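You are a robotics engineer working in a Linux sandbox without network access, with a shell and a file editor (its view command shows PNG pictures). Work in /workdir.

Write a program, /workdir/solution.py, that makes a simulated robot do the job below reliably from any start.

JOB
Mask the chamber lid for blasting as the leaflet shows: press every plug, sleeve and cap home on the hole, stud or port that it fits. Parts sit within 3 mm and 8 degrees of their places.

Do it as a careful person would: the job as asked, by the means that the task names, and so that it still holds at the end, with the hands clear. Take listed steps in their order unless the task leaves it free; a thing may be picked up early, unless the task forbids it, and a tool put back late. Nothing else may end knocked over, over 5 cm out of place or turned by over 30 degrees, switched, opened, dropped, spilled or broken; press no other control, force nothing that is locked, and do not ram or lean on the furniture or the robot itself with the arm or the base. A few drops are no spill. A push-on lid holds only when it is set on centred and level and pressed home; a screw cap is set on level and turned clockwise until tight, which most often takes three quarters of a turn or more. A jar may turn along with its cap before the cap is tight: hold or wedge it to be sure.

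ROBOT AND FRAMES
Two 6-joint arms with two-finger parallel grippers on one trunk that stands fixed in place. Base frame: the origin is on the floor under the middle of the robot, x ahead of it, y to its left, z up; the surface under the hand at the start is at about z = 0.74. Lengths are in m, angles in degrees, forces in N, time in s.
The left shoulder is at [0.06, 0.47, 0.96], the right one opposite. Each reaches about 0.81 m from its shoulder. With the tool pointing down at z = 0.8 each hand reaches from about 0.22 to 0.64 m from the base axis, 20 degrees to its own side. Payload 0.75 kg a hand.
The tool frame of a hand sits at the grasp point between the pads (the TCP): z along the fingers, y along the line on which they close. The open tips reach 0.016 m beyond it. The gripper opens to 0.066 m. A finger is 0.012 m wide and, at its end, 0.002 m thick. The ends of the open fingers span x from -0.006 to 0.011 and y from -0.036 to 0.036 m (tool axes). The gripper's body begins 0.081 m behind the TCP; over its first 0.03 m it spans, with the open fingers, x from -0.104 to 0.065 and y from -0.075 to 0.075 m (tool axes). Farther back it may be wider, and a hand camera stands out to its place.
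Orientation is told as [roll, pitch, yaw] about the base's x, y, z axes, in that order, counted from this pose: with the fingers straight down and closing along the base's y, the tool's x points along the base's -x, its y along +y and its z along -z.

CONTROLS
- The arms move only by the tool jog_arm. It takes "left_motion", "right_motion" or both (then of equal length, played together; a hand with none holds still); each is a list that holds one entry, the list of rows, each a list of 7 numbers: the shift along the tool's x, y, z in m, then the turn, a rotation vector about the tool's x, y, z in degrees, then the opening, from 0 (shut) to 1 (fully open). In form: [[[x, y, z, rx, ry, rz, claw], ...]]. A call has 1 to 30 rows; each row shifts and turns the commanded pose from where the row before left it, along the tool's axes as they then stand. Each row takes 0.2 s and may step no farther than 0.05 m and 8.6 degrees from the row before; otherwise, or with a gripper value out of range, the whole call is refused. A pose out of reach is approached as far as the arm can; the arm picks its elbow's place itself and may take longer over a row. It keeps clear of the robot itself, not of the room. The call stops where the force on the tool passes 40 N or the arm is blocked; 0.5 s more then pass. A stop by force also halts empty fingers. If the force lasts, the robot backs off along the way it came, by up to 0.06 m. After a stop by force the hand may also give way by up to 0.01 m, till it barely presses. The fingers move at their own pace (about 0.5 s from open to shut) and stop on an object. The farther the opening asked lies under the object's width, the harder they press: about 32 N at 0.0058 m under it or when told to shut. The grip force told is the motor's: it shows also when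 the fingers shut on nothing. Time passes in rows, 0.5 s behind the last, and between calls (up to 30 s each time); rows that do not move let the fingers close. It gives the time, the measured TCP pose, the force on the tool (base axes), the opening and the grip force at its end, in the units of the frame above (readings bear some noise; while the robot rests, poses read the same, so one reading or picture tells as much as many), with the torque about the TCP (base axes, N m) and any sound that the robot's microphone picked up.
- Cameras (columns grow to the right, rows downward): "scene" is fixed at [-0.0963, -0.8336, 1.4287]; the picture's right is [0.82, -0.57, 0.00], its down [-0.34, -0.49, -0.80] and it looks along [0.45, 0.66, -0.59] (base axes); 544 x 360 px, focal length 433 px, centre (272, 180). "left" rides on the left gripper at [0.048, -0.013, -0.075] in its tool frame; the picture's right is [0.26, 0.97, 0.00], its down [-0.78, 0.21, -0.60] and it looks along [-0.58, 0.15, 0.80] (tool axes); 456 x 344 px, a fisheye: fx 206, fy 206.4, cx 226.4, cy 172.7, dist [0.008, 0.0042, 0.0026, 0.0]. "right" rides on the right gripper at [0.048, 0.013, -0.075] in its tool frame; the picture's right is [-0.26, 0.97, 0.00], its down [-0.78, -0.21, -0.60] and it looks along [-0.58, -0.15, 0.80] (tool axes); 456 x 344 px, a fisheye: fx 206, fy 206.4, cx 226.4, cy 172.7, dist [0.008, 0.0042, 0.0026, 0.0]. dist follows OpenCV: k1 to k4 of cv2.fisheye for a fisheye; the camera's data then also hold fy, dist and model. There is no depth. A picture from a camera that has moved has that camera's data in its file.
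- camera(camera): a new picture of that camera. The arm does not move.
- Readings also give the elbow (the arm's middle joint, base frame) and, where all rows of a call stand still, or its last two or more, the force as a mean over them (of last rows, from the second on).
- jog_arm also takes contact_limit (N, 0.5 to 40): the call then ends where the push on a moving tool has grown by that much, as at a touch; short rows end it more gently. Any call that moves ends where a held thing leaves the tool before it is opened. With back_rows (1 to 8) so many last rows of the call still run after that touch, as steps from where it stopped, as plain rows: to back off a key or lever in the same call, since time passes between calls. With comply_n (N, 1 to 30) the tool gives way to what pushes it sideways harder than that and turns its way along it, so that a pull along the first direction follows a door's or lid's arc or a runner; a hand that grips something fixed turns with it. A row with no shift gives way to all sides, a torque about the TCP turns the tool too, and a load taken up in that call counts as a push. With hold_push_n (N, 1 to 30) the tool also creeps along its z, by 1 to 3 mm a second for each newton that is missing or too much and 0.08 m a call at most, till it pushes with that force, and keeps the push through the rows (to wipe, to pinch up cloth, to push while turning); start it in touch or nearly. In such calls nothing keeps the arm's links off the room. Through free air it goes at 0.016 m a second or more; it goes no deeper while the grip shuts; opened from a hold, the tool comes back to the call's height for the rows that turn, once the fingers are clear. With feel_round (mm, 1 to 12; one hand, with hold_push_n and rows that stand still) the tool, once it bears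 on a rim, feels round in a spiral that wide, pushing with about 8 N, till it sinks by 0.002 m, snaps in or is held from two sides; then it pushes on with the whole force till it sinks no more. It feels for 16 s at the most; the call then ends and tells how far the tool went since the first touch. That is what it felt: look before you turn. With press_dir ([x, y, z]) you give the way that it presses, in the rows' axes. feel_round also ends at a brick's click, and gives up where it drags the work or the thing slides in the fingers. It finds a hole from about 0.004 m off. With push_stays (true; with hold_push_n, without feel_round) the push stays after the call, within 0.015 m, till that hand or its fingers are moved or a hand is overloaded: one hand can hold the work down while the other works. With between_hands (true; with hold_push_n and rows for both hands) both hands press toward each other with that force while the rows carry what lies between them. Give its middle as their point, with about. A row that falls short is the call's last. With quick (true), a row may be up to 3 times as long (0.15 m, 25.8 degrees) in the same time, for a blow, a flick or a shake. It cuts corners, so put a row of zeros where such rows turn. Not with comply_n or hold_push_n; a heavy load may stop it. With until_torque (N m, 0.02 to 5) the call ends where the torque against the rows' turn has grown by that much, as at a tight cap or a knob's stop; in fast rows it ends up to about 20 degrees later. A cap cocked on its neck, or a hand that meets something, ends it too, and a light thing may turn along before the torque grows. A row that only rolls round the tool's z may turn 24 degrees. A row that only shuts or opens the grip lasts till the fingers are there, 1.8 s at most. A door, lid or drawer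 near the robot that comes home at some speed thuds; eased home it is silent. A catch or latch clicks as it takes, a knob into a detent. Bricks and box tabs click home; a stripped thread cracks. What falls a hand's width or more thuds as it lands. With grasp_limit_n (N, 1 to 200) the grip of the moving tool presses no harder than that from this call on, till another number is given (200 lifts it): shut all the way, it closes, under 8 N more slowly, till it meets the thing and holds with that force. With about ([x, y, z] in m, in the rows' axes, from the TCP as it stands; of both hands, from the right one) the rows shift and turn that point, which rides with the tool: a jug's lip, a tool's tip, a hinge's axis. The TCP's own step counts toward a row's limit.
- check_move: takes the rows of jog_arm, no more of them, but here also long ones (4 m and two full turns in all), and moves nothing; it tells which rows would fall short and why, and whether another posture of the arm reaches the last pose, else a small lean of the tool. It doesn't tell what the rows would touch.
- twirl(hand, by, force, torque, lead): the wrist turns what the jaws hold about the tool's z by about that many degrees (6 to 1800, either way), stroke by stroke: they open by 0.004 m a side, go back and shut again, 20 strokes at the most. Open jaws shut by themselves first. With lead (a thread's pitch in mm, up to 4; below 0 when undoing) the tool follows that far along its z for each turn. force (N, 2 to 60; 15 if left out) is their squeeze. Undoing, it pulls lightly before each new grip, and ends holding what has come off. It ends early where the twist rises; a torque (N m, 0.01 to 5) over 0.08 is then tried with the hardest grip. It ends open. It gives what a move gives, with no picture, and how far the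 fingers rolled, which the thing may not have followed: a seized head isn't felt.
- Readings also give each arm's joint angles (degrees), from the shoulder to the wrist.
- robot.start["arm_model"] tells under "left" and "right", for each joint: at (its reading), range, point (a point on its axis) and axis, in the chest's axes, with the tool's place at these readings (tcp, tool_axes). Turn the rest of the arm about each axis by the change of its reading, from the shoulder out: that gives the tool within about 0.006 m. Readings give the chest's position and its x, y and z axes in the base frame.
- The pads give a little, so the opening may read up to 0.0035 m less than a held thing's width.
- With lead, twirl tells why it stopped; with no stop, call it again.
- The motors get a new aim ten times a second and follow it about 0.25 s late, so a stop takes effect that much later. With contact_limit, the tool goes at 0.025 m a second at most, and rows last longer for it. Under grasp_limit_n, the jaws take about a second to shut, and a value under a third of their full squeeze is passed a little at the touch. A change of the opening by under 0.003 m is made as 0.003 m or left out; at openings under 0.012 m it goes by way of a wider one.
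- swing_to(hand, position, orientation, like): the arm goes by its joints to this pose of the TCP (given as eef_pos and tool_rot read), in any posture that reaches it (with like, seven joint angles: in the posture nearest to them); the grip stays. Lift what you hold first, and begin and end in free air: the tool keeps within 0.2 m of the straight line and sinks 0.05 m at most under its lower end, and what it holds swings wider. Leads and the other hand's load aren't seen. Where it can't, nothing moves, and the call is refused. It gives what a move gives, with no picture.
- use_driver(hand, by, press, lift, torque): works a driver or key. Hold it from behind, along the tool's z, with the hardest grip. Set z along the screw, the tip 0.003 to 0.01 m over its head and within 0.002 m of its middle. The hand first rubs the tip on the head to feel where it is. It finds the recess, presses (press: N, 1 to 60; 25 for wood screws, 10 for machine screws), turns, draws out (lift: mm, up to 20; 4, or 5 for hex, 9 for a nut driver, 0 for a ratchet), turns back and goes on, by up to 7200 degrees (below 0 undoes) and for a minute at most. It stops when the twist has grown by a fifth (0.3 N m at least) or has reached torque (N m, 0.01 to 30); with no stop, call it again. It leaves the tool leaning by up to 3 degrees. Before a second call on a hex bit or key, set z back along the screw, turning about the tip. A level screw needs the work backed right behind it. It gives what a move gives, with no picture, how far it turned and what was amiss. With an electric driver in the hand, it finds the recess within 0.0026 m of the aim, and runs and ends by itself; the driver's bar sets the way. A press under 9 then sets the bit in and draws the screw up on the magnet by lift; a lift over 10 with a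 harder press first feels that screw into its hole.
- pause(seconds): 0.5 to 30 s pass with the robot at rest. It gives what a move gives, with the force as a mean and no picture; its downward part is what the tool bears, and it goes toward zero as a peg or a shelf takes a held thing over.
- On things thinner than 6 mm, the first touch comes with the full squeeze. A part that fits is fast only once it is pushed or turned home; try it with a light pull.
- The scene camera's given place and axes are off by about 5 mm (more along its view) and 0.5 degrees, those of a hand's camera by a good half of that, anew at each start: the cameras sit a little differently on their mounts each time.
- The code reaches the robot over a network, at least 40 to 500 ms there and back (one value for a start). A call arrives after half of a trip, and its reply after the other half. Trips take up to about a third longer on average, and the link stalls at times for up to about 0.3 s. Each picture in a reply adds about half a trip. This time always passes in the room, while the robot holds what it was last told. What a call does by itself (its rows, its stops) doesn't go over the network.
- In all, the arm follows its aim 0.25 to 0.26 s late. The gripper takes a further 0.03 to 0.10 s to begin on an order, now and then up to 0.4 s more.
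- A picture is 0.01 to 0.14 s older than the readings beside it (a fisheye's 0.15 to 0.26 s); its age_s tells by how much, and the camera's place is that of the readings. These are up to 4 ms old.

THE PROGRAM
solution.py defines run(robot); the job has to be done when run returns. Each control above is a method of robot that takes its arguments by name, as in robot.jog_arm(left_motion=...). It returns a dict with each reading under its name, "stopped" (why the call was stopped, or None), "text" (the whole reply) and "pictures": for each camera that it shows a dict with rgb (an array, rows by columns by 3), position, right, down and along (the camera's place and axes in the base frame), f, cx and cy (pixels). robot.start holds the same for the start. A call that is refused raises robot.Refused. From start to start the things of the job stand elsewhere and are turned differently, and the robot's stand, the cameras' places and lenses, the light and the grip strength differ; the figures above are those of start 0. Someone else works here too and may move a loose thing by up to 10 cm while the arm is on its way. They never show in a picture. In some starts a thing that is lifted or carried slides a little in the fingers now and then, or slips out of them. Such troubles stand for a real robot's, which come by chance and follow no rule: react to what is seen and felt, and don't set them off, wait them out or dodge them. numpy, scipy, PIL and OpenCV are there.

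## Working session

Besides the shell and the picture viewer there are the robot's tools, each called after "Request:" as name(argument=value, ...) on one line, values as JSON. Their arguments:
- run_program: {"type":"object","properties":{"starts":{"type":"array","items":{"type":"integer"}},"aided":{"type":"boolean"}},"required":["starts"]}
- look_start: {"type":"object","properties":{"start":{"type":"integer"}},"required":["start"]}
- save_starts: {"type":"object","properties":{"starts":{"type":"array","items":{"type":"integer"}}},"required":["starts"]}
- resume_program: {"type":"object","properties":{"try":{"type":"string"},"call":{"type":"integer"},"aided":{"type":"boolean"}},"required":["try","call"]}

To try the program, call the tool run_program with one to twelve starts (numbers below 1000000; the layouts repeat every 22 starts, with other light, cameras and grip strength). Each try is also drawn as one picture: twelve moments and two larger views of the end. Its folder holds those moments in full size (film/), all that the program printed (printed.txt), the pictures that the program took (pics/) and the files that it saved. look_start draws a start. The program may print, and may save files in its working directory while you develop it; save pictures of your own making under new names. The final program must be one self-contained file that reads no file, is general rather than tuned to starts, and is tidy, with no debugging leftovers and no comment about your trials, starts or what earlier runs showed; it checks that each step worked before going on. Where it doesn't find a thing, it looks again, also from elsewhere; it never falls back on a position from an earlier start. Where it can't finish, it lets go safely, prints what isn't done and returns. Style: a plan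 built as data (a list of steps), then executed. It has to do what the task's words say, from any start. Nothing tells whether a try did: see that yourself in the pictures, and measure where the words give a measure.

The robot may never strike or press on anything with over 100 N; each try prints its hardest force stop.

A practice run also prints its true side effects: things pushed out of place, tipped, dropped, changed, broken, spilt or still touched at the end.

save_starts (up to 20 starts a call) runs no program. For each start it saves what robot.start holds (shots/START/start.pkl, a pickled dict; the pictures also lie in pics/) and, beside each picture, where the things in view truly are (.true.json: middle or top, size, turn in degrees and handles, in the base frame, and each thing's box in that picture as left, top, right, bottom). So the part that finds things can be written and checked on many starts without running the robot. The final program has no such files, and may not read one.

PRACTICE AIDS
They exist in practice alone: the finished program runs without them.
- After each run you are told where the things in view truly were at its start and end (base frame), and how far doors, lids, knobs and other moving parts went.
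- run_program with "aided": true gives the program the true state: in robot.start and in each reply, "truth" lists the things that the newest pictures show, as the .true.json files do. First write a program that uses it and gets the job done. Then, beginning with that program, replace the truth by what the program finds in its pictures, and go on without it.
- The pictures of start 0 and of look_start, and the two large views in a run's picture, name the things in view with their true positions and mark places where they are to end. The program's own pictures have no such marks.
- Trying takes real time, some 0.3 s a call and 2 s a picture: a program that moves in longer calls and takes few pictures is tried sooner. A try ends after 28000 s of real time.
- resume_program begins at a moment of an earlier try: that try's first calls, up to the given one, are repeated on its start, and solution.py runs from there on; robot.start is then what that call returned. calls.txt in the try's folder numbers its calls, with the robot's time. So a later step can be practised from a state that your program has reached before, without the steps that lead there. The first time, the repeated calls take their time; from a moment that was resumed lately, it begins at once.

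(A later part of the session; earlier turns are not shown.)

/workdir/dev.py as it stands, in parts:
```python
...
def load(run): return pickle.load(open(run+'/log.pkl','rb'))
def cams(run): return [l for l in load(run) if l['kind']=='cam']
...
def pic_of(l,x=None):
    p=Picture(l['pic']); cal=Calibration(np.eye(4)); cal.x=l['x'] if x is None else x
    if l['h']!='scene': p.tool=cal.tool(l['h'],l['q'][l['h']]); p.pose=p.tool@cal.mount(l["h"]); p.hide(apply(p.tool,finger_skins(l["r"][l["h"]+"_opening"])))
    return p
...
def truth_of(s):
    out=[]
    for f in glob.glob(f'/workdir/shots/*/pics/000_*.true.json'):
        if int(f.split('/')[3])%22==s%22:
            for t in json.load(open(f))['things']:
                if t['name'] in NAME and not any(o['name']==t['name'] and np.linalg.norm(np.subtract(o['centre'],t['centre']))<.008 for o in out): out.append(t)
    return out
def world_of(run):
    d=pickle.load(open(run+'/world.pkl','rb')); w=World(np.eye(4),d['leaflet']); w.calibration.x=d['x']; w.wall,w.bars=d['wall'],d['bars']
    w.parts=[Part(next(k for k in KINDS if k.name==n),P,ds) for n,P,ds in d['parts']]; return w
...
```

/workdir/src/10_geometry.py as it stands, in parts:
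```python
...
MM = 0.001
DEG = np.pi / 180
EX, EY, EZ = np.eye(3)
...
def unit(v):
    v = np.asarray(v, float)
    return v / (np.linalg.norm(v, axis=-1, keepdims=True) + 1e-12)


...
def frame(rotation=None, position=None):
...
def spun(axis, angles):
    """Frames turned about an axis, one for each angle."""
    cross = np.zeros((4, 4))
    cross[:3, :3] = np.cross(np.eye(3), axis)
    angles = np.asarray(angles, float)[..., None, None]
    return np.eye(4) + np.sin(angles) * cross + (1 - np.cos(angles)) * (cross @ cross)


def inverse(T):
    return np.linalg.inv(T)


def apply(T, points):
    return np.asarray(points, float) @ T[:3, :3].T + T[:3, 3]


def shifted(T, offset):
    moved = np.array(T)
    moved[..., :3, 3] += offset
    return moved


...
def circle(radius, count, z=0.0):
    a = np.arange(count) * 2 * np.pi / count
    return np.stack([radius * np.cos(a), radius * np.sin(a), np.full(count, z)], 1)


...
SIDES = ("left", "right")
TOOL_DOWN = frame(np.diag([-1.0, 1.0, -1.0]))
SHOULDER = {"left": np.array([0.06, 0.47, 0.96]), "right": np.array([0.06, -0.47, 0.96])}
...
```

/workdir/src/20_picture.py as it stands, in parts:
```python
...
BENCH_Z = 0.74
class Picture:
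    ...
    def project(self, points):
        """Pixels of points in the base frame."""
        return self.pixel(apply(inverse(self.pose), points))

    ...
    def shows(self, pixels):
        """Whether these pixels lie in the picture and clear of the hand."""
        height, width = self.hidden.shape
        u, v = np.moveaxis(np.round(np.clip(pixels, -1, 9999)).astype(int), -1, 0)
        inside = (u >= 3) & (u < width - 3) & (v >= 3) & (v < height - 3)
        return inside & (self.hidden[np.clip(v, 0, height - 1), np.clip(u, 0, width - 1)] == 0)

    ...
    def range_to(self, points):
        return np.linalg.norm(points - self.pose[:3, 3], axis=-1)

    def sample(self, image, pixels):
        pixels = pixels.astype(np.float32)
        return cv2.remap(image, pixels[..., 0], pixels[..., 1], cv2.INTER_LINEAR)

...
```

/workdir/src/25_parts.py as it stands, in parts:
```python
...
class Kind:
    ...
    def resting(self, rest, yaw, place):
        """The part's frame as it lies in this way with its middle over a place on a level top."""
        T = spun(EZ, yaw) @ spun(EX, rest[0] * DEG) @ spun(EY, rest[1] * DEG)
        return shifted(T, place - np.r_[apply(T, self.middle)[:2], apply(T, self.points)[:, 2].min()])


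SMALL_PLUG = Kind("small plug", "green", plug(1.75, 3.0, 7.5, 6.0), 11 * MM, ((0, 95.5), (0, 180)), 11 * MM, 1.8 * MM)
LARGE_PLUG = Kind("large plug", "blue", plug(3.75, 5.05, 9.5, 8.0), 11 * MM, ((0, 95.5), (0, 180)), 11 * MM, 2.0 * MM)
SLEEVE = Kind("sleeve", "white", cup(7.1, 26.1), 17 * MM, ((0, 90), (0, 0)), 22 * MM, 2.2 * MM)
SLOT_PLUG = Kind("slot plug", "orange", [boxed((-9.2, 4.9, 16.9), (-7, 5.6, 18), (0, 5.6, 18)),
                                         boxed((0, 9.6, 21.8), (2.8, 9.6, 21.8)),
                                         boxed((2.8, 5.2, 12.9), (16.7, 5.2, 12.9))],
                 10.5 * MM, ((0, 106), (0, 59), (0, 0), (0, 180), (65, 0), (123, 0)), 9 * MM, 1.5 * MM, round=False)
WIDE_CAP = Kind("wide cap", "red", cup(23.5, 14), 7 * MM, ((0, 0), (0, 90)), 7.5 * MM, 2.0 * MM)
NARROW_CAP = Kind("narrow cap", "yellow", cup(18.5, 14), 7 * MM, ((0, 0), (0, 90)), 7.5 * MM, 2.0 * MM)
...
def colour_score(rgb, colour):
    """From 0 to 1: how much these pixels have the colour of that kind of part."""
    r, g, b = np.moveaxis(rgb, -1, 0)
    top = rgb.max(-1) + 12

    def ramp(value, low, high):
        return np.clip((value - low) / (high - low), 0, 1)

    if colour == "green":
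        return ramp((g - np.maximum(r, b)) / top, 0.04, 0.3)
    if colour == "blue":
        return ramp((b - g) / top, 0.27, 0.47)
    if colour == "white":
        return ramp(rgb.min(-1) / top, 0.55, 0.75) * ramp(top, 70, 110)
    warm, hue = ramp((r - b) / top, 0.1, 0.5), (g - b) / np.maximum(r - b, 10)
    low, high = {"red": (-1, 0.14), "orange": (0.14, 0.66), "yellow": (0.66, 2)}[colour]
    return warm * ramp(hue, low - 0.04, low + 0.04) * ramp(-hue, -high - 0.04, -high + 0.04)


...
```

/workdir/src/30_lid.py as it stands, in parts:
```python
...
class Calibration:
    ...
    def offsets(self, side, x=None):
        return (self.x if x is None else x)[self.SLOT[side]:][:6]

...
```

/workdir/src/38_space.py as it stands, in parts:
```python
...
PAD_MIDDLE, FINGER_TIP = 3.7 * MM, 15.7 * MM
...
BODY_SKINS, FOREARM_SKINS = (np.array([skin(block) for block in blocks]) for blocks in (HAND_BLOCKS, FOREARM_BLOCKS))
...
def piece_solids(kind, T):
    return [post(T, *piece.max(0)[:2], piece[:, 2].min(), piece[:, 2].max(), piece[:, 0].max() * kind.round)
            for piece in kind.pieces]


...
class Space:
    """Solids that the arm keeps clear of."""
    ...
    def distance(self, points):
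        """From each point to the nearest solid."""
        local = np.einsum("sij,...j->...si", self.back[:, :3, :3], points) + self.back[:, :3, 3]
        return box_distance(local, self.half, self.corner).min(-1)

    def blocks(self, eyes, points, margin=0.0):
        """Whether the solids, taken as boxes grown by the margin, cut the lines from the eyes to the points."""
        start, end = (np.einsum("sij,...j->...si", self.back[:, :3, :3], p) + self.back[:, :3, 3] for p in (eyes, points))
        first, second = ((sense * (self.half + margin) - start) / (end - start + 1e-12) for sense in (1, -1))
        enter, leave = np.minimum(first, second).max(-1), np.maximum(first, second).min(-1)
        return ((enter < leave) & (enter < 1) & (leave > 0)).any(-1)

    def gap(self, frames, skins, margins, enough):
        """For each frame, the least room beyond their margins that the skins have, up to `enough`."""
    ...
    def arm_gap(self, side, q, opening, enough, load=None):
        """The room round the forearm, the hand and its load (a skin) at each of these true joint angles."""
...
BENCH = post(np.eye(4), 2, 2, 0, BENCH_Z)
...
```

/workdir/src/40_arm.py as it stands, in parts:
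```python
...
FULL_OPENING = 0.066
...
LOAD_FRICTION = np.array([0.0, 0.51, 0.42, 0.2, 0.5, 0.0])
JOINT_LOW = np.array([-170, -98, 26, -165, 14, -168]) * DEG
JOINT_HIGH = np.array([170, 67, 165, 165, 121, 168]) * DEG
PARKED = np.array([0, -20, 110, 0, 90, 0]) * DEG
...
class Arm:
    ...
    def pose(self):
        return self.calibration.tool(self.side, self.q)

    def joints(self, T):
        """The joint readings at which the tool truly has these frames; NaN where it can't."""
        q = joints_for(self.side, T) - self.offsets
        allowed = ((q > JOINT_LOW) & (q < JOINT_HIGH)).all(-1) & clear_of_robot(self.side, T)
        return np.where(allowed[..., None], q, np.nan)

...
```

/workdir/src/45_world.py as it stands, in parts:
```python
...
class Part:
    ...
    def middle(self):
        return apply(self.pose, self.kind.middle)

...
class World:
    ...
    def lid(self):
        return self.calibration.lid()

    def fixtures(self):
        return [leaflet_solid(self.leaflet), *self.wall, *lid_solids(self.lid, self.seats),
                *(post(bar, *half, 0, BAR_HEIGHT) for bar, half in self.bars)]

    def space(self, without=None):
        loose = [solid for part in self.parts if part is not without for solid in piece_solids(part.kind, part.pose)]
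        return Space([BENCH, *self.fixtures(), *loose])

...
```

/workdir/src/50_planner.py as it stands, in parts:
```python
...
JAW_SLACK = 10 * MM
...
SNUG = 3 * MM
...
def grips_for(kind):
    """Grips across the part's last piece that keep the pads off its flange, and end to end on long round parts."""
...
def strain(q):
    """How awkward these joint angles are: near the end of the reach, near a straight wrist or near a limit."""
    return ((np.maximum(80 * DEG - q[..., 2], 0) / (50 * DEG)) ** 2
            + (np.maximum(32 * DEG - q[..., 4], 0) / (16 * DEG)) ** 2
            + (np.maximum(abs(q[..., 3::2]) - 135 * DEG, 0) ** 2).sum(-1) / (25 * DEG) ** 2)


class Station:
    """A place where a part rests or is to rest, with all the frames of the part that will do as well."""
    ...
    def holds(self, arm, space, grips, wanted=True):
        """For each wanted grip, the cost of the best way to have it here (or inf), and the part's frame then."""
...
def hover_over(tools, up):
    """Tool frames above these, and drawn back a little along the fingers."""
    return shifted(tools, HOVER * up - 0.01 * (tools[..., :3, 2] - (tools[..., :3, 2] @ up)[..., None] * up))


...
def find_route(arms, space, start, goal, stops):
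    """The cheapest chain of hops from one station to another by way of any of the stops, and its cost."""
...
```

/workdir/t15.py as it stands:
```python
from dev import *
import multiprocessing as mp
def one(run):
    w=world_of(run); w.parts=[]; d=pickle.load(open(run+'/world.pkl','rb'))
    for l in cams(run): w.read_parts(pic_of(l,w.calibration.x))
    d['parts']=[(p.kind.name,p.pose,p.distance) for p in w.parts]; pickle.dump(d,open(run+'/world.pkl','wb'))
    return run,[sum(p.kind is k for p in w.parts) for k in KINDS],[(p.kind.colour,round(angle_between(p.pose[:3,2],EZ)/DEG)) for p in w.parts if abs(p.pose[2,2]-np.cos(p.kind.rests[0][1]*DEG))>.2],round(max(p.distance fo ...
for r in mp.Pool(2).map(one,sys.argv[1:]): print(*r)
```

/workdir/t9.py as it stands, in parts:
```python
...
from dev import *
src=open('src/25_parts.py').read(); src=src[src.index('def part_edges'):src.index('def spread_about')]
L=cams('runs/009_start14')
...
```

```bash
cd /workdir && cat > t18.py <<'EOF'
from dev import *
ims=[];lab=[]
for run in sorted(glob.glob('runs/02[012]_start*')):
    w=world_of(run); F=Space(w.fixtures()); R={'left':[],'right':[]}
    for l in cams(run):
        p=pic_of(l,w.calibration.x)
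        for q in w.parts:
            if q.kind is LARGE_PLUG and p.range_to(q.middle)<.3 and p.shows(p.project(q.middle+circle(.03,6))).all() and not F.blocks(p.pose[:3,3],q.middle,.01):
                c=np.median(p.sample(p.smooth,p.project(apply(q.pose,[0,0,.008])+circle(.003,8))[None])[0],0); m=np.median(p.sample(p.smooth,p.project(q.middle+circle(.03,12))[None])[0],0)
                R[l['h']].append(np.r_[c,m])
    for h in R:
        if R[h]:
            A=np.array(R[h]); f=lambda c:(c[:,2]-c[:,1])/(c.max(1)+12)
            print(run[9:],h[0],len(A),np.median(A,0).round().astype(int),'plug %.2f..%.2f'%(f(A[:,:3]).min(),f(A[:,:3]).max()),'mat %.2f..%.2f'%(f(A[:,3:]).min(),f(A[:,3:]).max()))
EOF
python t18.py
```

```text
start14 r 9 [ 29  75 172  62 106 144] plug 0.48..0.58 mat 0.20..0.24
start4 l 3 [ 24  59 144  70 118 150] plug 0.51..0.62 mat 0.14..0.22
start4 r 3 [ 48  99 205  80 131 166] plug 0.46..0.53 mat 0.18..0.20
start0 l 4 [ 44  93 197  66 111 139] plug 0.50..0.53 mat 0.18..0.19
start0 r 5 [ 41  96 215  65 113 147] plug 0.50..0.52 mat 0.21..0.23
start1 l 9 [ 40  90 195  68 109 136] plug 0.49..0.54 mat 0.18..0.19
start1 r 6 [ 46  98 204  68 113 143] plug 0.47..0.52 mat 0.18..0.20
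start10 l 7 [ 40  82 181  62  98 123] plug 0.50..0.58 mat 0.17..0.18
start10 r 8 [ 43  89 199  68 111 142] plug 0.46..0.57 mat 0.18..0.21
start13 r 8 [ 64 125 236  99 155 186] plug 0.39..0.48 mat 0.15..0.18
start15 l 1 [ 47  92 196  78 126 166] plug 0.50..0.50 mat 0.22..0.22
start15 r 6 [ 56 111 221  84 137 178] plug 0.38..0.57 mat 0.18..0.22
start16 r 8 [ 39  94 209  70 120 162] plug 0.50..0.61 mat 0.24..0.26
start2 r 3 [ 47  83 180  69 104 127] plug 0.48..0.50 mat 0.06..0.16
start20 r 6 [ 50 103 205  86 134 163] plug 0.43..0.53 mat 0.15..0.18
start3 r 5 [ 46  90 193  71 113 142] plug 0.48..0.60 mat 0.19..0.20
start5 r 5 [ 60 113 217 102 153 184] plug 0.44..0.54 mat 0.16..0.18
start7 r 8 [ 59 115 230  87 140 182] plug 0.45..0.52 mat 0.20..0.23
start8 l 1 [ 51 110 215  82 132 161] plug 0.46..0.46 mat 0.17..0.17
start8 r 3 [ 59 119 228  98 153 183] plug 0.43..0.45 mat 0.14..0.16
start11 l 3 [ 53 104 222  69 110 135] plug 0.47..0.51 mat 0.16..0.17
start11 r 4 [ 51 100 204  90 141 172] plug 0.42..0.51 mat 0.14..0.18
start12 l 1 [ 23  64 165  75 118 150] plug 0.57..0.57 mat 0.20..0.20
start12 r 9 [ 45  95 203  75 121 155] plug 0.50..0.59 mat 0.19..0.22
start17 r 4 [ 72 148 254 121 188 221] plug 0.33..0.53 mat 0.13..0.15
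start18 r 5 [ 74 134 235 113 165 197] plug 0.38..0.44 mat 0.14..0.16
start19 l 5 [ 42  81 180  68 107 133] plug 0.47..0.52 mat 0.17..0.19
start19 r 3 [ 44  90 194  59  99 128] plug 0.50..0.51 mat 0.19..0.21
start21 l 4 [ 37  79 175  62 100 128] plug 0.51..0.52 mat 0.15..0.20
start21 r 7 [ 39  86 197  76 123 158] plug 0.48..0.55 mat 0.19..0.21
start6 r 4 [ 54 115 219  91 143 178] plug 0.43..0.54 mat 0.18..0.21
start9 l 4 [ 35  79 180  56  92 123] plug 0.50..0.59 mat 0.23..0.24
start9 r 6 [ 43  90 201  74 117 153] plug 0.50..0.59 mat 0.20..0.23
```

```bash
cd /workdir && python - <<'EOF'
s=open('src/25_parts.py').read()
s=s.replace('''        return ramp((b - g) / top, 0.27, 0.47)
''','''        depth = (b - g) / top
        mat = np.median(np.r_[depth[((b - r) / top > 0.25) & (depth < 0.32)], [0.2] * 500])
        return ramp(depth, mat + 0.08, mat + 0.25)
''')
open('src/25_parts.py','w').write(s)
EOF
python t15.py runs/022_start*
cat > t7.py <<'EOF'
from dev import *
import multiprocessing as mp
class FA(Arm):
    def __init__(s,side,cal): s.side,s.calibration=side,cal
def spots(solids,lid,n):
    g=np.stack(np.meshgrid(np.arange(-.18,.2,.01),np.arange(-.45,.45,.01)),-1).reshape(-1,2); P=apply(lid,np.c_[g,np.full(len(g),-.03)])
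    room=np.minimum(solids.distance(P),.08); r=np.array([np.linalg.norm((P-SHOULDER[h])[:,:2],axis=1) for h in SIDES]); out=[]
    for k in range(n):
        for pen in (abs(r[0]-.42)*.15,abs(r[1]-.42)*.15,np.maximum(r.max(0)-.52,0)*.6):
            sc=room-pen-.03*np.linalg.norm(g,axis=1)
            for o in out: sc[np.linalg.norm((P-o)[:,:2],axis=1)<.06]=-1
            out.append(np.r_[P[sc.argmax(),:2],BENCH_Z])
    return out
def desc(h,arms):
    T=h.pose@h.grip; a=T[:3,2]; ln=np.arccos(-a[2])/DEG; beta=np.arctan2(-h.grip[0,2],-h.grip[2,2])/DEG
    return '%s%s%d(l%d)>%s'%(h.side[0].upper(),'e' if h.width>.025 and h.target.kind in(SMALL_PLUG,LARGE_PLUG,SLEEVE) else 'b',round(beta),round(ln),'st' if not h.target.seat else 'S' if h.target.seat.kind is h.target.kind else 'hole')
def one(run):
    s=int(run.split('start')[1]); w=world_of(run); W=w.lid; arms={h:FA(h,w.calibration) for h in SIDES}; t0=time.time(); out=[]; H=[]
    for seat in w.seats:
        k=seat.kind; c=[p for p in w.parts if p.kind is k]
        if not c: continue
        p=min(c,key=lambda p:np.linalg.norm(p.middle-(W@seat.home)[:3,3])); w.parts.remove(p); sp=w.space(); sol=Space(w.fixtures()+[x for o in w.parts for x in piece_solids(o.kind,o.pose)])
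        start=Station(k,p.pose,skews=(0,) if k in(WIDE_CAP,NARROW_CAP) else (0,-12,12,-24,24)); goal=Station(k,W@seat.home,seat)
        stops=[Station(k,W@x.home,x) for x in w.seats if k is SMALL_PLUG and x.kind is LARGE_PLUG]
        r,c=find_route(arms,sp,start,goal,stops)
        if c>6:
            stops+=[Station(k,k.resting(rest,y*DEG,P)) for P in spots(sol,W,1) for rest in k.rests[:3 if k is SLOT_PLUG else 2 if k is SLEEVE else 1] for y in range(0,360,30 if rest[1] or k is SLOT_PLUG else 360)]
            r,c=find_route(arms,sp,start,goal,stops)
        if c>13:
            m=apply(inverse(W),p.middle); out.append(' '.join(map(str,['  HARD',s,k.colour,seat.name,'%.1f'%c,'at',(m[:2]/MM).round(),'zyaw',round(np.arctan2(p.pose[1,2],p.pose[0,2])/DEG),'r',[round(float(np.linalg.norm((p.middle-SHOULDER[h])[:2])),2) for h in SIDES],'start',[round(float(start.holds(arms[h],sp,grips_for(k))[0].min()),1) for h in SIDES],'goal',[round(float(goal.holds(arms[h],sp,grips_for(k))[0].min()),1) for h in SIDES],'near %.0f'%(sol.distance(apply(p.pose,k.points)).min()/MM),' '.join(desc(h,arms) for h in r)])))
        H.append('%d'%len(r)); seat.filled=True
    return '\n'.join(['%d %.0fs %s'%(s,time.time()-t0,''.join(H))]+out)
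for r in mp.Pool(2).map(one,sys.argv[1:]): print(r)
EOF
time python t7.py runs/02[012]_start*
```

```text
runs/022_start11 [4, 3, 2, 1, 2, 2] [('white', 1)] 0.29
runs/022_start12 [4, 3, 2, 1, 2, 2] [] 0.28
runs/022_start17 [4, 3, 2, 1, 2, 2] [] 0.29
runs/022_start18 [4, 3, 2, 1, 2, 2] [] 0.28
runs/022_start19 [4, 3, 2, 1, 2, 2] [] 0.29
runs/022_start21 [4, 3, 2, 1, 2, 2] [] 0.27
runs/022_start6 [4, 3, 2, 1, 2, 2] [] 0.27
runs/022_start9 [4, 3, 2, 1, 2, 2] [] 0.31
14 8s 12111111100111
  HARD 14 orange slot inf at [-179. -335.] zyaw -28 r [0.82, 0.25] start [inf, inf] goal [0.2, 0.3] near 39 
  HARD 14 red left upright port inf at [105.  14.] zyaw 97 r [0.67, 0.7] start [inf, inf] goal [0.2, 0.5] near 12 
4 12s 22112111101111
  HARD 4 orange slot inf at [ -19. -217.] zyaw -20 r [0.6, 0.66] start [inf, inf] goal [0.0, inf] near 50 
0 16s 02121212200112
  HARD 0 green rear left corner hole inf at [94. 55.] zyaw 98 r [0.73, 0.62] start [inf, inf] goal [0.6, 0.3] near 17 
  HARD 0 orange slot inf at [-142. -252.] zyaw 77 r [0.89, 0.26] start [inf, inf] goal [inf, 0.0] near 2 
  HARD 0 red left upright port inf at [167. 102.] zyaw -174 r [0.74, 0.7] start [inf, inf] goal [0.9, 0.1] near 73 
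1 7s 22121111112111
10 7s 11111101121111
  HARD 10 blue right front hole inf at [117.  42.] zyaw 118 r [0.73, 0.73] start [inf, inf] goal [0.7, 0.0] near 34 
13 10s 21112221111111
15 10s 22111011101111
  HARD 15 blue left front hole inf at [145.  32.] zyaw -61 r [0.69, 0.74] start [inf, inf] goal [0.0, 0.3] near 65 
  HARD 15 orange slot inf at [-138. -348.] zyaw -13 r [0.85, 0.28] start [inf, inf] goal [0.2, 0.3] near 2 
16 10s 31121112121111
2 12s 12111121201111
  HARD 2 orange slot inf at [-101.  -89.] zyaw 14 r [0.66, 0.44] start [inf, inf] goal [0.4, 0.1] near 14 
20 5s 12111111112111
3 13s 21122122121211
5 10s 11122211221111
7 10s 12211111221212
8 11s 02111112121111
  HARD 8 green rear left corner hole inf at [96. 91.] zyaw -57 r [0.68, 0.74] start [inf, inf] goal [0.5, 1.9] near 17 
11 13s 02120211022111
  HARD 11 green rear left corner hole inf at [113. 116.] zyaw -112 r [0.63, 0.85] start [inf, inf] goal [0.1, inf] near 32 
  HARD 11 blue middle front hole inf at [114. -44.] zyaw 126 r [0.72, 0.74] start [inf, inf] goal [0.1, 0.5] near 14 
  HARD 11 white right stud inf at [179.  28.] zyaw -99 r [0.73, 0.83] start [inf, inf] goal [0.4, 0.4] near 90 
12 15s 20221122221111
  HARD 12 green rear right corner hole inf at [171.  -0.] zyaw -122 r [0.83, 0.64] start [inf, inf] goal [inf, 0.0] near 32 
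17 7s 12111211111111
18 9s 02101211111102
  HARD 18 green rear left corner hole inf at [116. 151.] zyaw 33 r [0.67, 0.8] start [inf, inf] goal [0.6, inf] near 42 
  HARD 18 green front right corner hole inf at [140. 231.] zyaw -35 r [0.65, 0.88] start [inf, inf] goal [1.2, 0.0] near 114 
  HARD 18 yellow left slanted port inf at [138.   5.] zyaw 109 r [0.77, 0.72] start [inf, inf] goal [0.2, 0.8] near 50 
19 10s 12121011221111
  HARD 19 blue left front hole inf at [99. 11.] zyaw -164 r [0.7, 0.73] start [inf, inf] goal [0.1, 0.5] near 13 
21 15s 22122111221211
6 10s 21112122121111
9 11s 12111221120111
  HARD 9 red left upright port inf at [125.  34.] zyaw 60 r [0.67, 0.72] start [inf, inf] goal [0.2, 0.5] near 32 
real	2m5.502s
user	3m43.856s
sys	0m5.864s
```

```bash
cd /workdir && cat > t19.py <<'EOF'
from dev import *
import multiprocessing as mp
class FA(Arm):
    def __init__(s,side,cal): s.side,s.calibration=side,cal
def one(run):
    s=int(run.split('start')[1]); w=world_of(run); W=w.lid; arms={h:FA(h,w.calibration) for h in SIDES}; out=[]
    th,ph,ps=[a.ravel()*DEG for a in np.meshgrid(np.arange(0,71,4),np.arange(0,360,8),np.arange(0,360,8))]
    R=spun(EZ,ph)@spun(EY,th)@spun(EZ,ps)@TOOL_DOWN
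    for p in w.parts:
        k=p.kind; m=apply(inverse(W),p.middle)
        if m[0]<.07 or k is SLOT_PLUG: continue
        sp=Space(w.fixtures()); cap=k in(WIDE_CAP,NARROW_CAP)
        start=Station(k,p.pose,skews=(0,) if cap else (0,-12,12,-24,24))
        if min(start.holds(arms[h],w.space(p),grips_for(k))[0].min() for h in SIDES)<6: continue
        line='%d %s at %s r %s yaw %d'%(s,k.colour,(m[:2]/MM).round(),[round(float(np.linalg.norm((p.middle-SHOULDER[h])[:2])),2) for h in SIDES],np.arctan2(p.pose[1,2],p.pose[0,2])/DEG)
        for h in SIDES:
            T=shifted(R@frame(None,[-PAD_MIDDLE,0,.003-FINGER_TIP]),p.middle+.001*EZ); q=arms[h].joints(T); ok=np.isfinite(q[:,0])
            if not ok.any(): continue
            T,q=T[ok],q[ok]; sl=np.arcsin(abs(T[:,2,1]))/DEG; ax=np.arcsin(np.clip(abs(T[:,:3,1]@p.pose[:3,2]),0,1))/DEG
            g=sp.arm_gap(h,q+arms[h].offsets,2*k.half[0]+.008,.02)/MM; g0=sp.arm_gap(h,q+arms[h].offsets,0,.02)/MM; gb=Space([BENCH]).gap(T,BODY_SKINS,np.zeros(len(BODY_SKINS)),.02)/MM-4
            g=np.minimum(g,gb); g0=np.minimum(g0,gb)
            def best(m):
                if not m.any(): return '-'
                i=np.flatnonzero(m)[g[m].argmax()]; return '%.0f(l%d s%d a%d)'%(g[i],th[ok][i]/DEG,sl[i],ax[i])
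            line+='\n     %s any %s slope<15 %s <30 %s'%(h,best(sl<99),best(sl<15),best(sl<30))
            if not cap: line+=' | side30 %s side45 %s end25 %s'%(best((sl<25)&(ax<30)),best((sl<25)&(ax<45)),best((sl<25)&(ax>65)))
        out.append(line)
    return '\n'.join(out)
for r in mp.Pool(2).map(one,sys.argv[1:]):
    if r: print(r)
EOF
time python t19.py runs/02[012]_start*
```

```text
14 red at [105.  14.] r [0.67, 0.7] yaw 96
     left any 5(l40 s39 a39) slope<15 -1(l24 s12 a11) <30 3(l24 s17 a17)
     right any -6(l36 s25 a26) slope<15 -13(l40 s7 a8) <30 -6(l36 s25 a26)
0 red at [167. 102.] r [0.74, 0.7] yaw -173
     right any 11(l44 s2 a2) slope<15 11(l44 s2 a2) <30 11(l44 s2 a2)
0 green at [94. 55.] r [0.73, 0.62] yaw 97
     right any 8(l16 s15 a68) slope<15 7(l12 s11 a73) <30 8(l16 s15 a68) | side30 -1(l32 s2 a7) side45 -1(l32 s2 a7) end25 8(l16 s15 a68)
10 blue at [117.  42.] r [0.73, 0.73] yaw 117
     left any -17(l48 s0 a18) slope<15 -17(l48 s0 a18) <30 -17(l48 s0 a18) | side30 -17(l48 s0 a18) side45 -17(l48 s0 a18) end25 -
     right any -21(l59 s59 a8) slope<15 -22(l59 s3 a63) <30 -21(l56 s16 a53) | side30 - side45 - end25 -27(l56 s19 a70)
15 blue at [145.  32.] r [0.69, 0.74] yaw -60
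     left any 14(l40 s39 a42) slope<15 12(l32 s10 a24) <30 12(l32 s10 a24) | side30 12(l32 s10 a24) side45 12(l32 s10 a24) end25 -
8 green at [96. 91.] r [0.68, 0.74] yaw -56
     left any 7(l40 s39 a37) slope<15 -4(l24 s12 a46) <30 0(l32 s29 a40) | side30 -1(l32 s24 a29) side45 -1(l32 s24 a29) end25 -
11 green at [113. 116.] r [0.63, 0.85] yaw -112
     left any 16(l32 s19 a47) slope<15 16(l20 s13 a12) <30 16(l32 s19 a47) | side30 16(l32 s24 a21) side45 16(l32 s24 a21) end25 16(l20 s17 a66)
11 blue at [114. -44.] r [0.72, 0.74] yaw 125
     left any -14(l44 s24 a44) slope<15 -15(l44 s13 a33) <30 -14(l44 s24 a44) | side30 -16(l44 s24 a25) side45 -14(l44 s24 a44) end25 -
11 white at [179.  28.] r [0.73, 0.83] yaw -98
     left any -15(l56 s29 a59) slope<15 -30(l56 s13 a66) <30 -15(l56 s29 a59) | side30 - side45 - end25 -30(l56 s13 a66)
12 green at [171.  -0.] r [0.83, 0.64] yaw -121
     right any 13(l28 s1 a73) slope<15 13(l28 s1 a73) <30 13(l28 s1 a73) | side30 8(l20 s19 a13) side45 8(l20 s19 a13) end25 13(l28 s1 a73)
18 yellow at [138.   5.] r [0.77, 0.72] yaw 108
     right any -14(l44 s8 a7) slope<15 -14(l44 s8 a7) <30 -14(l44 s8 a7)
18 green at [140. 231.] r [0.65, 0.88] yaw -34
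     left any 16(l32 s0 a40) slope<15 16(l32 s0 a40) <30 16(l32 s0 a40) | side30 16(l32 s8 a27) side45 16(l32 s0 a40) end25 16(l20 s18 a65)
18 green at [116. 151.] r [0.67, 0.8] yaw 32
     left any 16(l36 s0 a70) slope<15 16(l36 s0 a70) <30 16(l36 s0 a70) | side30 16(l36 s24 a27) side45 16(l36 s24 a27) end25 16(l36 s0 a70)
19 blue at [99. 11.] r [0.7, 0.73] yaw -163
     left any -8(l40 s30 a23) slope<15 -11(l36 s13 a29) <30 -9(l36 s24 a24) | side30 -9(l36 s24 a24) side45 -9(l36 s24 a24) end25 -16(l44 s5 a74)
     right any -20(l52 s46 a18) slope<15 -22(l52 s9 a26) <30 -21(l48 s17 a43) | side30 -22(l64 s17 a23) side45 -21(l48 s17 a43) end25 -
9 red at [125.  34.] r [0.67, 0.72] yaw 60
     left any 13(l36 s35 a35) slope<15 5(l24 s9 a8) <30 8(l40 s24 a23)
     right any -19(l48 s35 a36) slope<15 -20(l48 s2 a3) <30 -20(l48 s2 a3)
real	0m16.706s
user	0m25.057s
sys	0m5.493s
```

```bash
cd /workdir
python - <<'EOF'
import pickle
d=pickle.load(open('/workdir/shots/0/start.pkl','rb'))
m=d['arm_model']
for h in('left','right'):
    J=m[h]['joints'] if isinstance(m[h],dict) and 'joints' in m[h] else m[h]
    print(h,[ (j.get('at'),j.get('range')) for j in J] if isinstance(J,list) else J)
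EOF
grep -n "check_move" -r ex*.py | head; cat ex7.py
```

```text
left {'at': [52.21, 18.59, 0.0, 71.96, 0.04, 90.77, 52.0], 'range': [[-175.0, 175.0], [-104.0, 70.0], [0.0, 0.0], [2.0, 178.0], [-175.0, 175.0], [-105.0, 126.0], [-175.0, 175.0]], 'point': [[0.06, 0.47, -0.0481], [0.06, 0.47, 0.0], [0.06, 0.47, 0.0], [0.1532, 0.3498, 0.2654], [0.2757, 0.1918, 0.2635], [0.337, 0.1127, 0.2625], [0.3355, 0.1146, 0.1578]], 'axis': [[0.0, 0.0, -1.0], [0.7903, 0.6127, 0.0], [0.0, 0.0, 0.0], [0.7903, 0.6127, 0.0], [-0.6127, 0.7902, 0.0095], [0.7903, 0.6128, -0.0006], [0.0146, -0.0178, 0.9997]], 'slides': [False, False, False, False, False, False, False], 'tcp': [0.3342, 0.1163, 0.0628], 'tool_axes': [[-0.9999, 0.0028, 0.0138], [0.003, 0.9998, 0.0177], [-0.0138, 0.0178, -0.9997]]}
right {'at': [40.29, 6.35, 0.0, 85.15, 0.09, 89.78, 39.94], 'range': [[-175.0, 175.0], [-104.0, 70.0], [0.0, 0.0], [2.0, 178.0], [-175.0, 175.0], [-105.0, 126.0], [-175.0, 175.0]], 'point': [[0.06, -0.47, -0.048], [0.06, -0.47, 0.0], [0.06, -0.47, 0.0], [0.1304, -0.4103, 0.2916], [0.2829, -0.281, 0.2863], [0.3592, -0.2164, 0.2837], [0.3573, -0.2177, 0.179]], 'axis': [[0.0, 0.0, 1.0], [-0.6466, 0.7628, 0.0], [0.0, 0.0, 0.0], [-0.6466, 0.7628, 0.0], [0.7625, 0.6464, -0.0262], [-0.6466, 0.7628, 0.0016], [-0.018, -0.0132, -0.9998]], 'slides': [False, False, False, False, False, False, False], 'tcp': [0.3557, -0.219, 0.084], 'tool_axes': [[-0.9998, -0.0051, 0.0173], [-0.0054, 0.9999, -0.0131], [-0.0172, -0.0132, -0.9998]]}
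ex7.py:14:        try: r=rb.robot.check_move(**{h+'_motion':[rows]})

def main(rb):
    cal=Calibration(np.eye(4)); A={h:Arm(rb,h,cal) for h in SIDES}; rb.arms=A
    for h in A: A[h].go(PARKED,FREE)
    rng=np.random.default_rng(0); out=[]
    for n in range(260):
        h=SIDES[n%2]; a=A[h]; s=1 if h=='left' else -1
        while True:
            p=np.array([rng.uniform(.18,.4),s*rng.uniform(-.2,.55),rng.choice([.755,.755,.8,.9])])
            T=leaned(p,rng.uniform(0,60)*DEG,rng.uniform(-120,120)*DEG,rng.uniform(-180,180)*DEG); q=a.joints(T)
            if np.isfinite(q).all(): break
        qs=np.array([PARKED+(q-PARKED)*t for t in np.r_[0,np.linspace(.3,1,15)]]); qs[0]=a.aim; F=forward(h,qs)
        rows=[[float(v) for v in (*x[3:],*(x[:3]/DEG),.4)] for x in map(untwist,inverse(F[:-1])@F[1:])]
        try: r=rb.robot.check_move(**{h+'_motion':[rows]})
        except rb.Refused as e: print(e); continue
        out.append((h,qs[1:],r['text']))
    pickle.dump(out,open('probe.pkl','wb'))
    for o in out[:4]: print(o[2][:400])
```

```bash
cd /workdir && sed -i 's/JOINT_HIGH = np.array(\[170, 67, 165, 165, 121, 168\])/JOINT_HIGH = np.array([170, 70.2, 165, 165, 121, 168])/; s/JOINT_LOW = np.array(\[-170, -98, 26,/JOINT_LOW = np.array([-170, -98, 24,/' src/40_arm.py && cat >> src/50_planner.py <<'EOF'


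def rough_grip(arms, space, part):
    """The best way, however askew, shallow or off centre, to get hold of a part that lies awkwardly.

    Gives its cost, the arm's side, the tool's frame and the opening to come with.
    """
    kind, options = part.kind, [(np.inf, None, None, None)]
    yaw, slope, pitch = (a.ravel() * DEG for a in np.meshgrid(np.arange(0, 360, 5), np.arange(-24, 25, 6), np.arange(-57, 58, 3)))
    turns = spun(EZ, yaw) @ spun(EX, slope) @ spun(EY, pitch) @ TOOL_DOWN
    along = abs(turns[:, :3, 1] @ part.pose[:3, :3])
    pinches = [(along[:, k], kind.half[k], kind.middle, 1.0) for k in range(2 * kind.round, 3)]
    if kind.round:
        pinches.append((np.hypot(along[:, 0], along[:, 1]), kind.half[0], kind.hold * EZ, 0.0))
    for (cosine, half, centre, cost), rise, aside in itertools.product(pinches, (0, 2.5, 5), (0, -11, 11, -22, 22)):
        opening = 2 * (half + abs(aside) * MM) + JAW_SLACK
        costs = (cost + (rise / 3) ** 2 + (aside / 16) ** 2 + (half * np.tan(slope) / (3.5 * MM)) ** 2
                 + (half / (4 * MM)) ** 2 * (1 / np.maximum(cosine, 0.01) ** 2 - 1) + (pitch / (60 * DEG)) ** 2)
        use = np.flatnonzero((costs < 7) & (opening < FULL_OPENING + 3 * MM))
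        tools = shifted(turns[use] @ frame(None, [-PAD_MIDDLE, 0, 2.5 * MM - FINGER_TIP]), apply(part.pose, centre)
                        + rise * MM * EZ + aside * MM * unit(turns[use, :3, 1] * [1, 1, 0]))
        for side, arm in arms.items():
            q = arm.joints(tools)
            good = np.flatnonzero(abs(arm.joints(hover_over(tools, EZ)) - q).max(1) < 45 * DEG)
            good = good[costs[use][good] < min(option[0] for option in options)]
            gap = space.arm_gap(side, q[good] + arm.offsets, min(opening, FULL_OPENING), SNUG)
            totals = np.where(gap > -2.5 * MM, costs[use][good] + 0.4 * strain(q[good]) + 1.5 * (1 - gap / SNUG) ** 2, np.inf)
            if len(good):
                options.append((totals.min(), side, tools[good[totals.argmin()]], min(opening, FULL_OPENING)))
    return min(options, key=lambda option: option[0])
EOF
cat > t19.py <<'EOF'
from dev import *
import multiprocessing as mp
class FA(Arm):
    def __init__(s,side,cal): s.side,s.calibration=side,cal
def one(run):
    s=int(run.split('start')[1]); w=world_of(run); W=w.lid; arms={h:FA(h,w.calibration) for h in SIDES}; out=[]
    for p in w.parts:
        k=p.kind; m=apply(inverse(W),p.middle); sp=w.space(p); cap=k in(WIDE_CAP,NARROW_CAP)
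        start=Station(k,p.pose,skews=(0,) if cap else (0,-12,12,-24,24))
        c0=min((start.holds(arms[h],sp,grips_for(k))[0]+grips_for(k).costs).min() for h in SIDES)
        if c0<5: continue
        t=time.time(); c,h,T,o=rough_grip(arms,sp,p)
        line='%d %s at %s r %s yaw %d c0 %.1f: %.1f %.1fs'%(s,k.colour,(m[:2]/MM).round(),[round(float(np.linalg.norm((p.middle-SHOULDER[h])[:2])),2) for h in SIDES],np.arctan2(p.pose[1,2],p.pose[0,2])/DEG,c0,c,time.time()-t)
        if h:
            q=arms[h].joints(T); line+=' %s lean %d slope %d ax %d open %d padz %.1f gap %.1f q %s'%(h,np.arccos(-T[2,2])/DEG,np.arcsin(T[2,1])/DEG,np.arcsin(abs(T[:3,1]@p.pose[:3,2]))/DEG,o/MM,(apply(T,[.0037,0,.0132])[2]-BENCH_Z)/MM,sp.arm_gap(h,q[None]+arms[h].offsets,o,.01)[0]/MM,(q/DEG).round())
        out.append(line)
    return '\n'.join(out)
for r in mp.Pool(2).map(one,sys.argv[1:]):
    if r: print(r)
EOF
time python t19.py runs/02[012]_start*
```

```text
14 red at [105.  14.] r [0.67, 0.7] yaw 96 c0 inf: 7.1 2.0s left lean 19 slope 12 ax 11 open 57 padz 11.8 gap 1.4 q [-43.  69.  34.   1.  60. 141.]
14 orange at [-179. -335.] r [0.82, 0.25] yaw -27 c0 inf: 1.1 0.4s right lean 6 slope 0 ax 2 open 53 padz 6.3 gap 2.8 q [ 30.  16. 139.   9.  28.  41.]
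4 orange at [ -19. -217.] r [0.6, 0.66] yaw -20 c0 inf: 1.1 0.4s left lean 14 slope 0 ax 0 open 53 padz 8.5 gap 4.2 q [-48.  55.  60.  10.  52. -33.]
0 red at [167. 102.] r [0.74, 0.7] yaw -173 c0 inf: 1.3 0.4s right lean 32 slope 0 ax 0 open 57 padz 7.8 gap 2.5 q [36. 69. 38.  6. 42. -2.]
0 orange at [-142. -252.] r [0.89, 0.26] yaw 77 c0 inf: 1.8 1.0s right lean 6 slope -6 ax 78 open 35 padz 6.8 gap 1.8 q [ 19.  16. 138.  -5.  30.  46.]
0 green at [94. 55.] r [0.73, 0.62] yaw 97 c0 inf: 2.3 4.8s right lean 8 slope 0 ax 84 open 39 padz 8.4 gap 2.1 q [38. 66. 36. -1. 71. 38.]
10 blue at [117.  42.] r [0.73, 0.73] yaw 117 c0 inf: 10.5 2.3s left lean 45 slope 18 ax 23 open 50 padz 11.8 gap -2.2 q [ -33.   69.   43.  -38.   33. -155.]
15 blue at [145.  32.] r [0.69, 0.74] yaw -60 c0 inf: 1.0 1.0s left lean 36 slope 0 ax 8 open 28 padz 7.3 gap 1.8 q [ -32.   69.   39.  -31.   48. -129.]
15 orange at [-138. -348.] r [0.85, 0.28] yaw -13 c0 inf: 1.2 0.4s right lean 3 slope 0 ax 3 open 53 padz 7.0 gap 2.8 q [  31.   17.  137.   -8.   25. -141.]
2 orange at [-101.  -89.] r [0.66, 0.44] yaw 13 c0 inf: 1.0 0.5s right lean 0 slope 0 ax 1 open 53 padz 8.7 gap 5.7 q [49. 37. 96.  3. 48. 40.]
5 orange at [  -3. -177.] r [0.9, 0.46] yaw 76 c0 inf: 1.6 1.1s right lean 16 slope -6 ax 80 open 35 padz 9.5 gap 2.3 q [17. 48. 74.  5. 72. 31.]
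8 green at [96. 91.] r [0.68, 0.74] yaw -56 c0 inf: 5.6 6.3s left lean 26 slope -12 ax 24 open 47 padz 10.9 gap 0.7 q [-33.  69.  33. -15.  53.   1.]
11 green at [113. 116.] r [0.63, 0.85] yaw -112 c0 inf: 1.5 2.1s left lean 10 slope -6 ax 12 open 25 padz 7.0 gap 1.8 q [ -24.   69.   32.  -11.   73. -105.]
11 blue at [114. -44.] r [0.72, 0.74] yaw 125 c0 inf: inf 3.2s
11 white at [179.  28.] r [0.73, 0.83] yaw -98 c0 inf: 5.1 1.4s left lean 42 slope -6 ax 81 open 58 padz 8.7 gap -0.3 q [-31.  70.  39.  11.  32. -32.]
12 green at [171.  -0.] r [0.83, 0.64] yaw -121 c0 inf: 2.5 3.4s right lean 13 slope -12 ax 12 open 25 padz 7.0 gap 0.5 q [ 32.  69.  32.  -6.  66. -35.]
18 yellow at [138.   5.] r [0.77, 0.72] yaw 108 c0 inf: inf 1.5s
18 green at [140. 231.] r [0.65, 0.88] yaw -34 c0 inf: 0.9 1.4s left lean 18 slope 0 ax 0 open 25 padz 5.8 gap 1.4 q [-25.  69.  33.  -2.  63.  10.]
18 green at [116. 151.] r [0.67, 0.8] yaw 32 c0 inf: 2.0 1.4s left lean 24 slope 0 ax 84 open 39 padz 6.3 gap 1.5 q [-30.  68.  36. -11.  57.  29.]
19 blue at [99. 11.] r [0.7, 0.73] yaw -163 c0 inf: inf 4.7s
6 orange at [  43. -200.] r [0.85, 0.52] yaw -153 c0 inf: 1.1 0.4s right lean 6 slope 0 ax 0 open 53 padz 8.4 gap 2.4 q [26. 54. 61. -0. 69.  1.]
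9 red at [125.  34.] r [0.67, 0.72] yaw 60 c0 inf: 0.8 0.6s left lean 24 slope 0 ax 0 open 57 padz 6.9 gap 1.6 q [-44.  70.  34.  16.  59. 135.]
real	0m38.774s
user	1m6.619s
sys	0m4.199s
```

```bash
cd /workdir && cat > t20.py <<'EOF'
from dev import *
class FA(Arm):
    def __init__(s,side,cal): s.side,s.calibration=side,cal
names='rail rail cam brk1 brk2 body wrist'.split()
for run,col,X in (('runs/022_start11','blue',114),('runs/022_start18','yellow',138),('runs/022_start19','blue',99),('runs/021_start10','blue',117),('runs/020_start14','red',105)):
    w=world_of(run); W=w.lid; arms={h:FA(h,w.calibration) for h in SIDES}
    p=[p for p in w.parts if p.kind.colour==col and abs(apply(inverse(W),p.middle)[0]/MM-X)<3][0]; fx=w.fixtures(); sp=Space(fx)
    tr=min(truth_of(int(run.split('start')[1])),key=lambda t:np.linalg.norm(t['centre']-p.middle))
    print(run,col,p.middle.round(3),tr['centre'],'lid',W[:3,3].round(3),'leaflet',(apply(inverse(W),w.leaflet[:3,3])/MM).round(),'off',(w.calibration.offsets('left')/DEG).round(1),(w.calibration.offsets('right')/DEG).round(1))
    yaw, slope, pitch = (a.ravel() * DEG for a in np.meshgrid(np.arange(0, 360, 5), np.arange(-60, 61, 6), np.arange(-57, 58, 3)))
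    R = spun(EZ, yaw) @ spun(EX, slope) @ spun(EY, pitch) @ TOOL_DOWN
    for label,z,asides,sl in (('pinch',.012,(0,-.011,.011,-.022,.022) if col=='blue' else (0,-.011,.011),15),('top',.017,(0,-.034,.034),61)):
      for h in SIDES:
        best=None
        for a in asides:
            R2=R[abs(slope)<sl*DEG]
            T=shifted(R2@frame(None,[-PAD_MIDDLE,a,.0025-FINGER_TIP]),np.r_[p.middle[:2],BENCH_Z+z]); q=arms[h].joints(T); ok=np.isfinite(q[:,0])
            if not ok.any(): continue
            g=sp.arm_gap(h,q[ok]+arms[h].offsets,min(.066,2*(abs(a)+p.kind.half[0]+.005)),.02); i=g.argmax()
            if best is None or g[i]>best[0]: best=g[i],T[ok][i],q[ok][i],a
        if best:
            g,T,q,a=best; D=np.array([[Space([s]).distance(apply(T,b)).min() for s in fx] for b in BODY_SKINS]); o=np.argsort(D.ravel())[:2]
            print('  ',label,h,'gap %.0f aside %d lean %d slope %d'%(g/MM,a/MM,np.arccos(-T[2,2])/DEG,np.arcsin(T[2,1])/DEG),[(names[i//len(fx)],(apply(inverse(W),fx[i%len(fx)][0][:3,3])/MM).round().tolist(),round(D.ravel()[i]/MM)) for i in o])
EOF
time python t20.py
```

```text
runs/022_start11 blue [0.614 0.015 0.748] [0.61, 0.018, 0.749] lid [0.5   0.059 0.775] leaflet [ 109. -290.  -35.] off [-1.6  0.3 -0.2  3.9 -2.1  1.1] [ 0.4  0.3 -0.2 -1.5 -1.2  1.2]
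   pinch left gap -8 aside 22 lean 36 slope 6 [('rail', [38.0, -36.0, 8.0], -1), ('rail', [38.0, -36.0, 8.0], -1)]
   pinch right gap -8 aside 0 lean 49 slope -12 [('rail', [6.0, -100.0, 16.0], -4), ('body', [6.0, -100.0, 16.0], -4)]
   top left gap -0 aside -34 lean 45 slope -36 [('rail', [38.0, 36.0, 8.0], 4), ('cam', [38.0, -36.0, 8.0], 6)]
   top right gap -5 aside -34 lean 58 slope -42 [('brk1', [0.0, 0.0, -18.0], -1), ('brk1', [6.0, -100.0, 16.0], 1)]
runs/022_start18 yellow [ 0.639 -0.042  0.749] [0.634, -0.035, 0.747] lid [ 0.501 -0.046  0.776] leaflet [ 124. -284.  -36.] off [-0.1  0.2 -0.3 -1.6 -2.7  1. ] [-0.7  0.2 -0.4 -0.   0.3 -0.1]
   pinch right gap -7 aside -11 lean 40 slope -12 [('cam', [38.0, -36.0, 8.0], -2), ('rail', [38.0, 36.0, 8.0], -1)]
   top right gap 6 aside -34 lean 43 slope -36 [('brk1', [38.0, -36.0, 8.0], 10), ('rail', [0.0, 0.0, -18.0], 11)]
runs/022_start19 blue [0.596 0.019 0.748] [0.593, 0.023, 0.749] lid [0.497 0.007 0.776] leaflet [  95. -289.  -36.] off [ 2.4 -0.1 -0.8 -6.7  1.6 -2.2] [ 0.2 -0.   0.2 -1.1 -0.6  4.2]
   pinch left gap -4 aside 0 lean 29 slope 12 [('rail', [38.0, 36.0, 8.0], 4), ('rail', [38.0, 36.0, 8.0], 6)]
   pinch right gap -14 aside 22 lean 39 slope 0 [('brk1', [6.0, -100.0, 16.0], -10), ('brk1', [0.0, 0.0, -18.0], -9)]
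   top left gap 3 aside -34 lean 53 slope -42 [('cam', [6.0, 100.0, 16.0], 9), ('cam', [0.0, 0.0, -18.0], 11)]
   top right gap -8 aside 34 lean 36 slope -6 [('rail', [38.0, -36.0, 8.0], -3), ('rail', [38.0, -36.0, 8.0], -3)]
runs/021_start10 blue [ 0.617 -0.001  0.748] [0.613, 0.004, 0.749] lid [ 0.499 -0.042  0.777] leaflet [ 119. -282.  -37.] off [-1.3  0.4 -0.6  2.8 -1.7 -1.1] [ 0.5  0.2 -0.4 -1.9 -0.6  2.3]
   pinch left gap -5 aside -11 lean 43 slope 12 [('rail', [38.0, 36.0, 8.0], 3), ('brk1', [6.0, 100.0, 16.0], 4)]
   pinch right gap -12 aside 22 lean 45 slope 6 [('cam', [0.0, 0.0, -18.0], -8), ('rail', [38.0, 36.0, 8.0], -7)]
   top left gap 3 aside -34 lean 44 slope 24 [('brk1', [0.0, 0.0, -18.0], 10), ('brk1', [0.0, 0.0, -31.0], 12)]
   top right gap -4 aside 34 lean 49 slope 36 [('cam', [38.0, -36.0, 8.0], 0), ('cam', [38.0, 36.0, 8.0], 3)]
runs/020_start14 red [0.553 0.022 0.747] [0.55, 0.025, 0.747] lid [0.448 0.008 0.776] leaflet [ 121. -258.  -36.] off [ 0.2 -0.   0.  -1.3 -1.3  0.4] [-0.7  0.  -0.1  1.2  0.1  4.4]
   pinch left gap 6 aside -11 lean 16 slope 12 [('rail', [38.0, 36.0, 8.0], 19), ('rail', [38.0, 36.0, 8.0], 19)]
   pinch right gap -8 aside 11 lean 26 slope -12 [('rail', [38.0, -36.0, 8.0], 3), ('rail', [38.0, -36.0, 8.0], 7)]
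   top left gap 19 aside -34 lean 44 slope -42 [('cam', [38.0, 36.0, 8.0], 23), ('rail', [0.0, 0.0, -18.0], 31)]
   top right gap 6 aside -34 lean 36 slope -29 [('rail', [38.0, -36.0, 8.0], 10), ('brk1', [-8.0, -56.0, 11.0], 19)]
real	0m52.575s
user	0m41.837s
sys	0m10.917s
```

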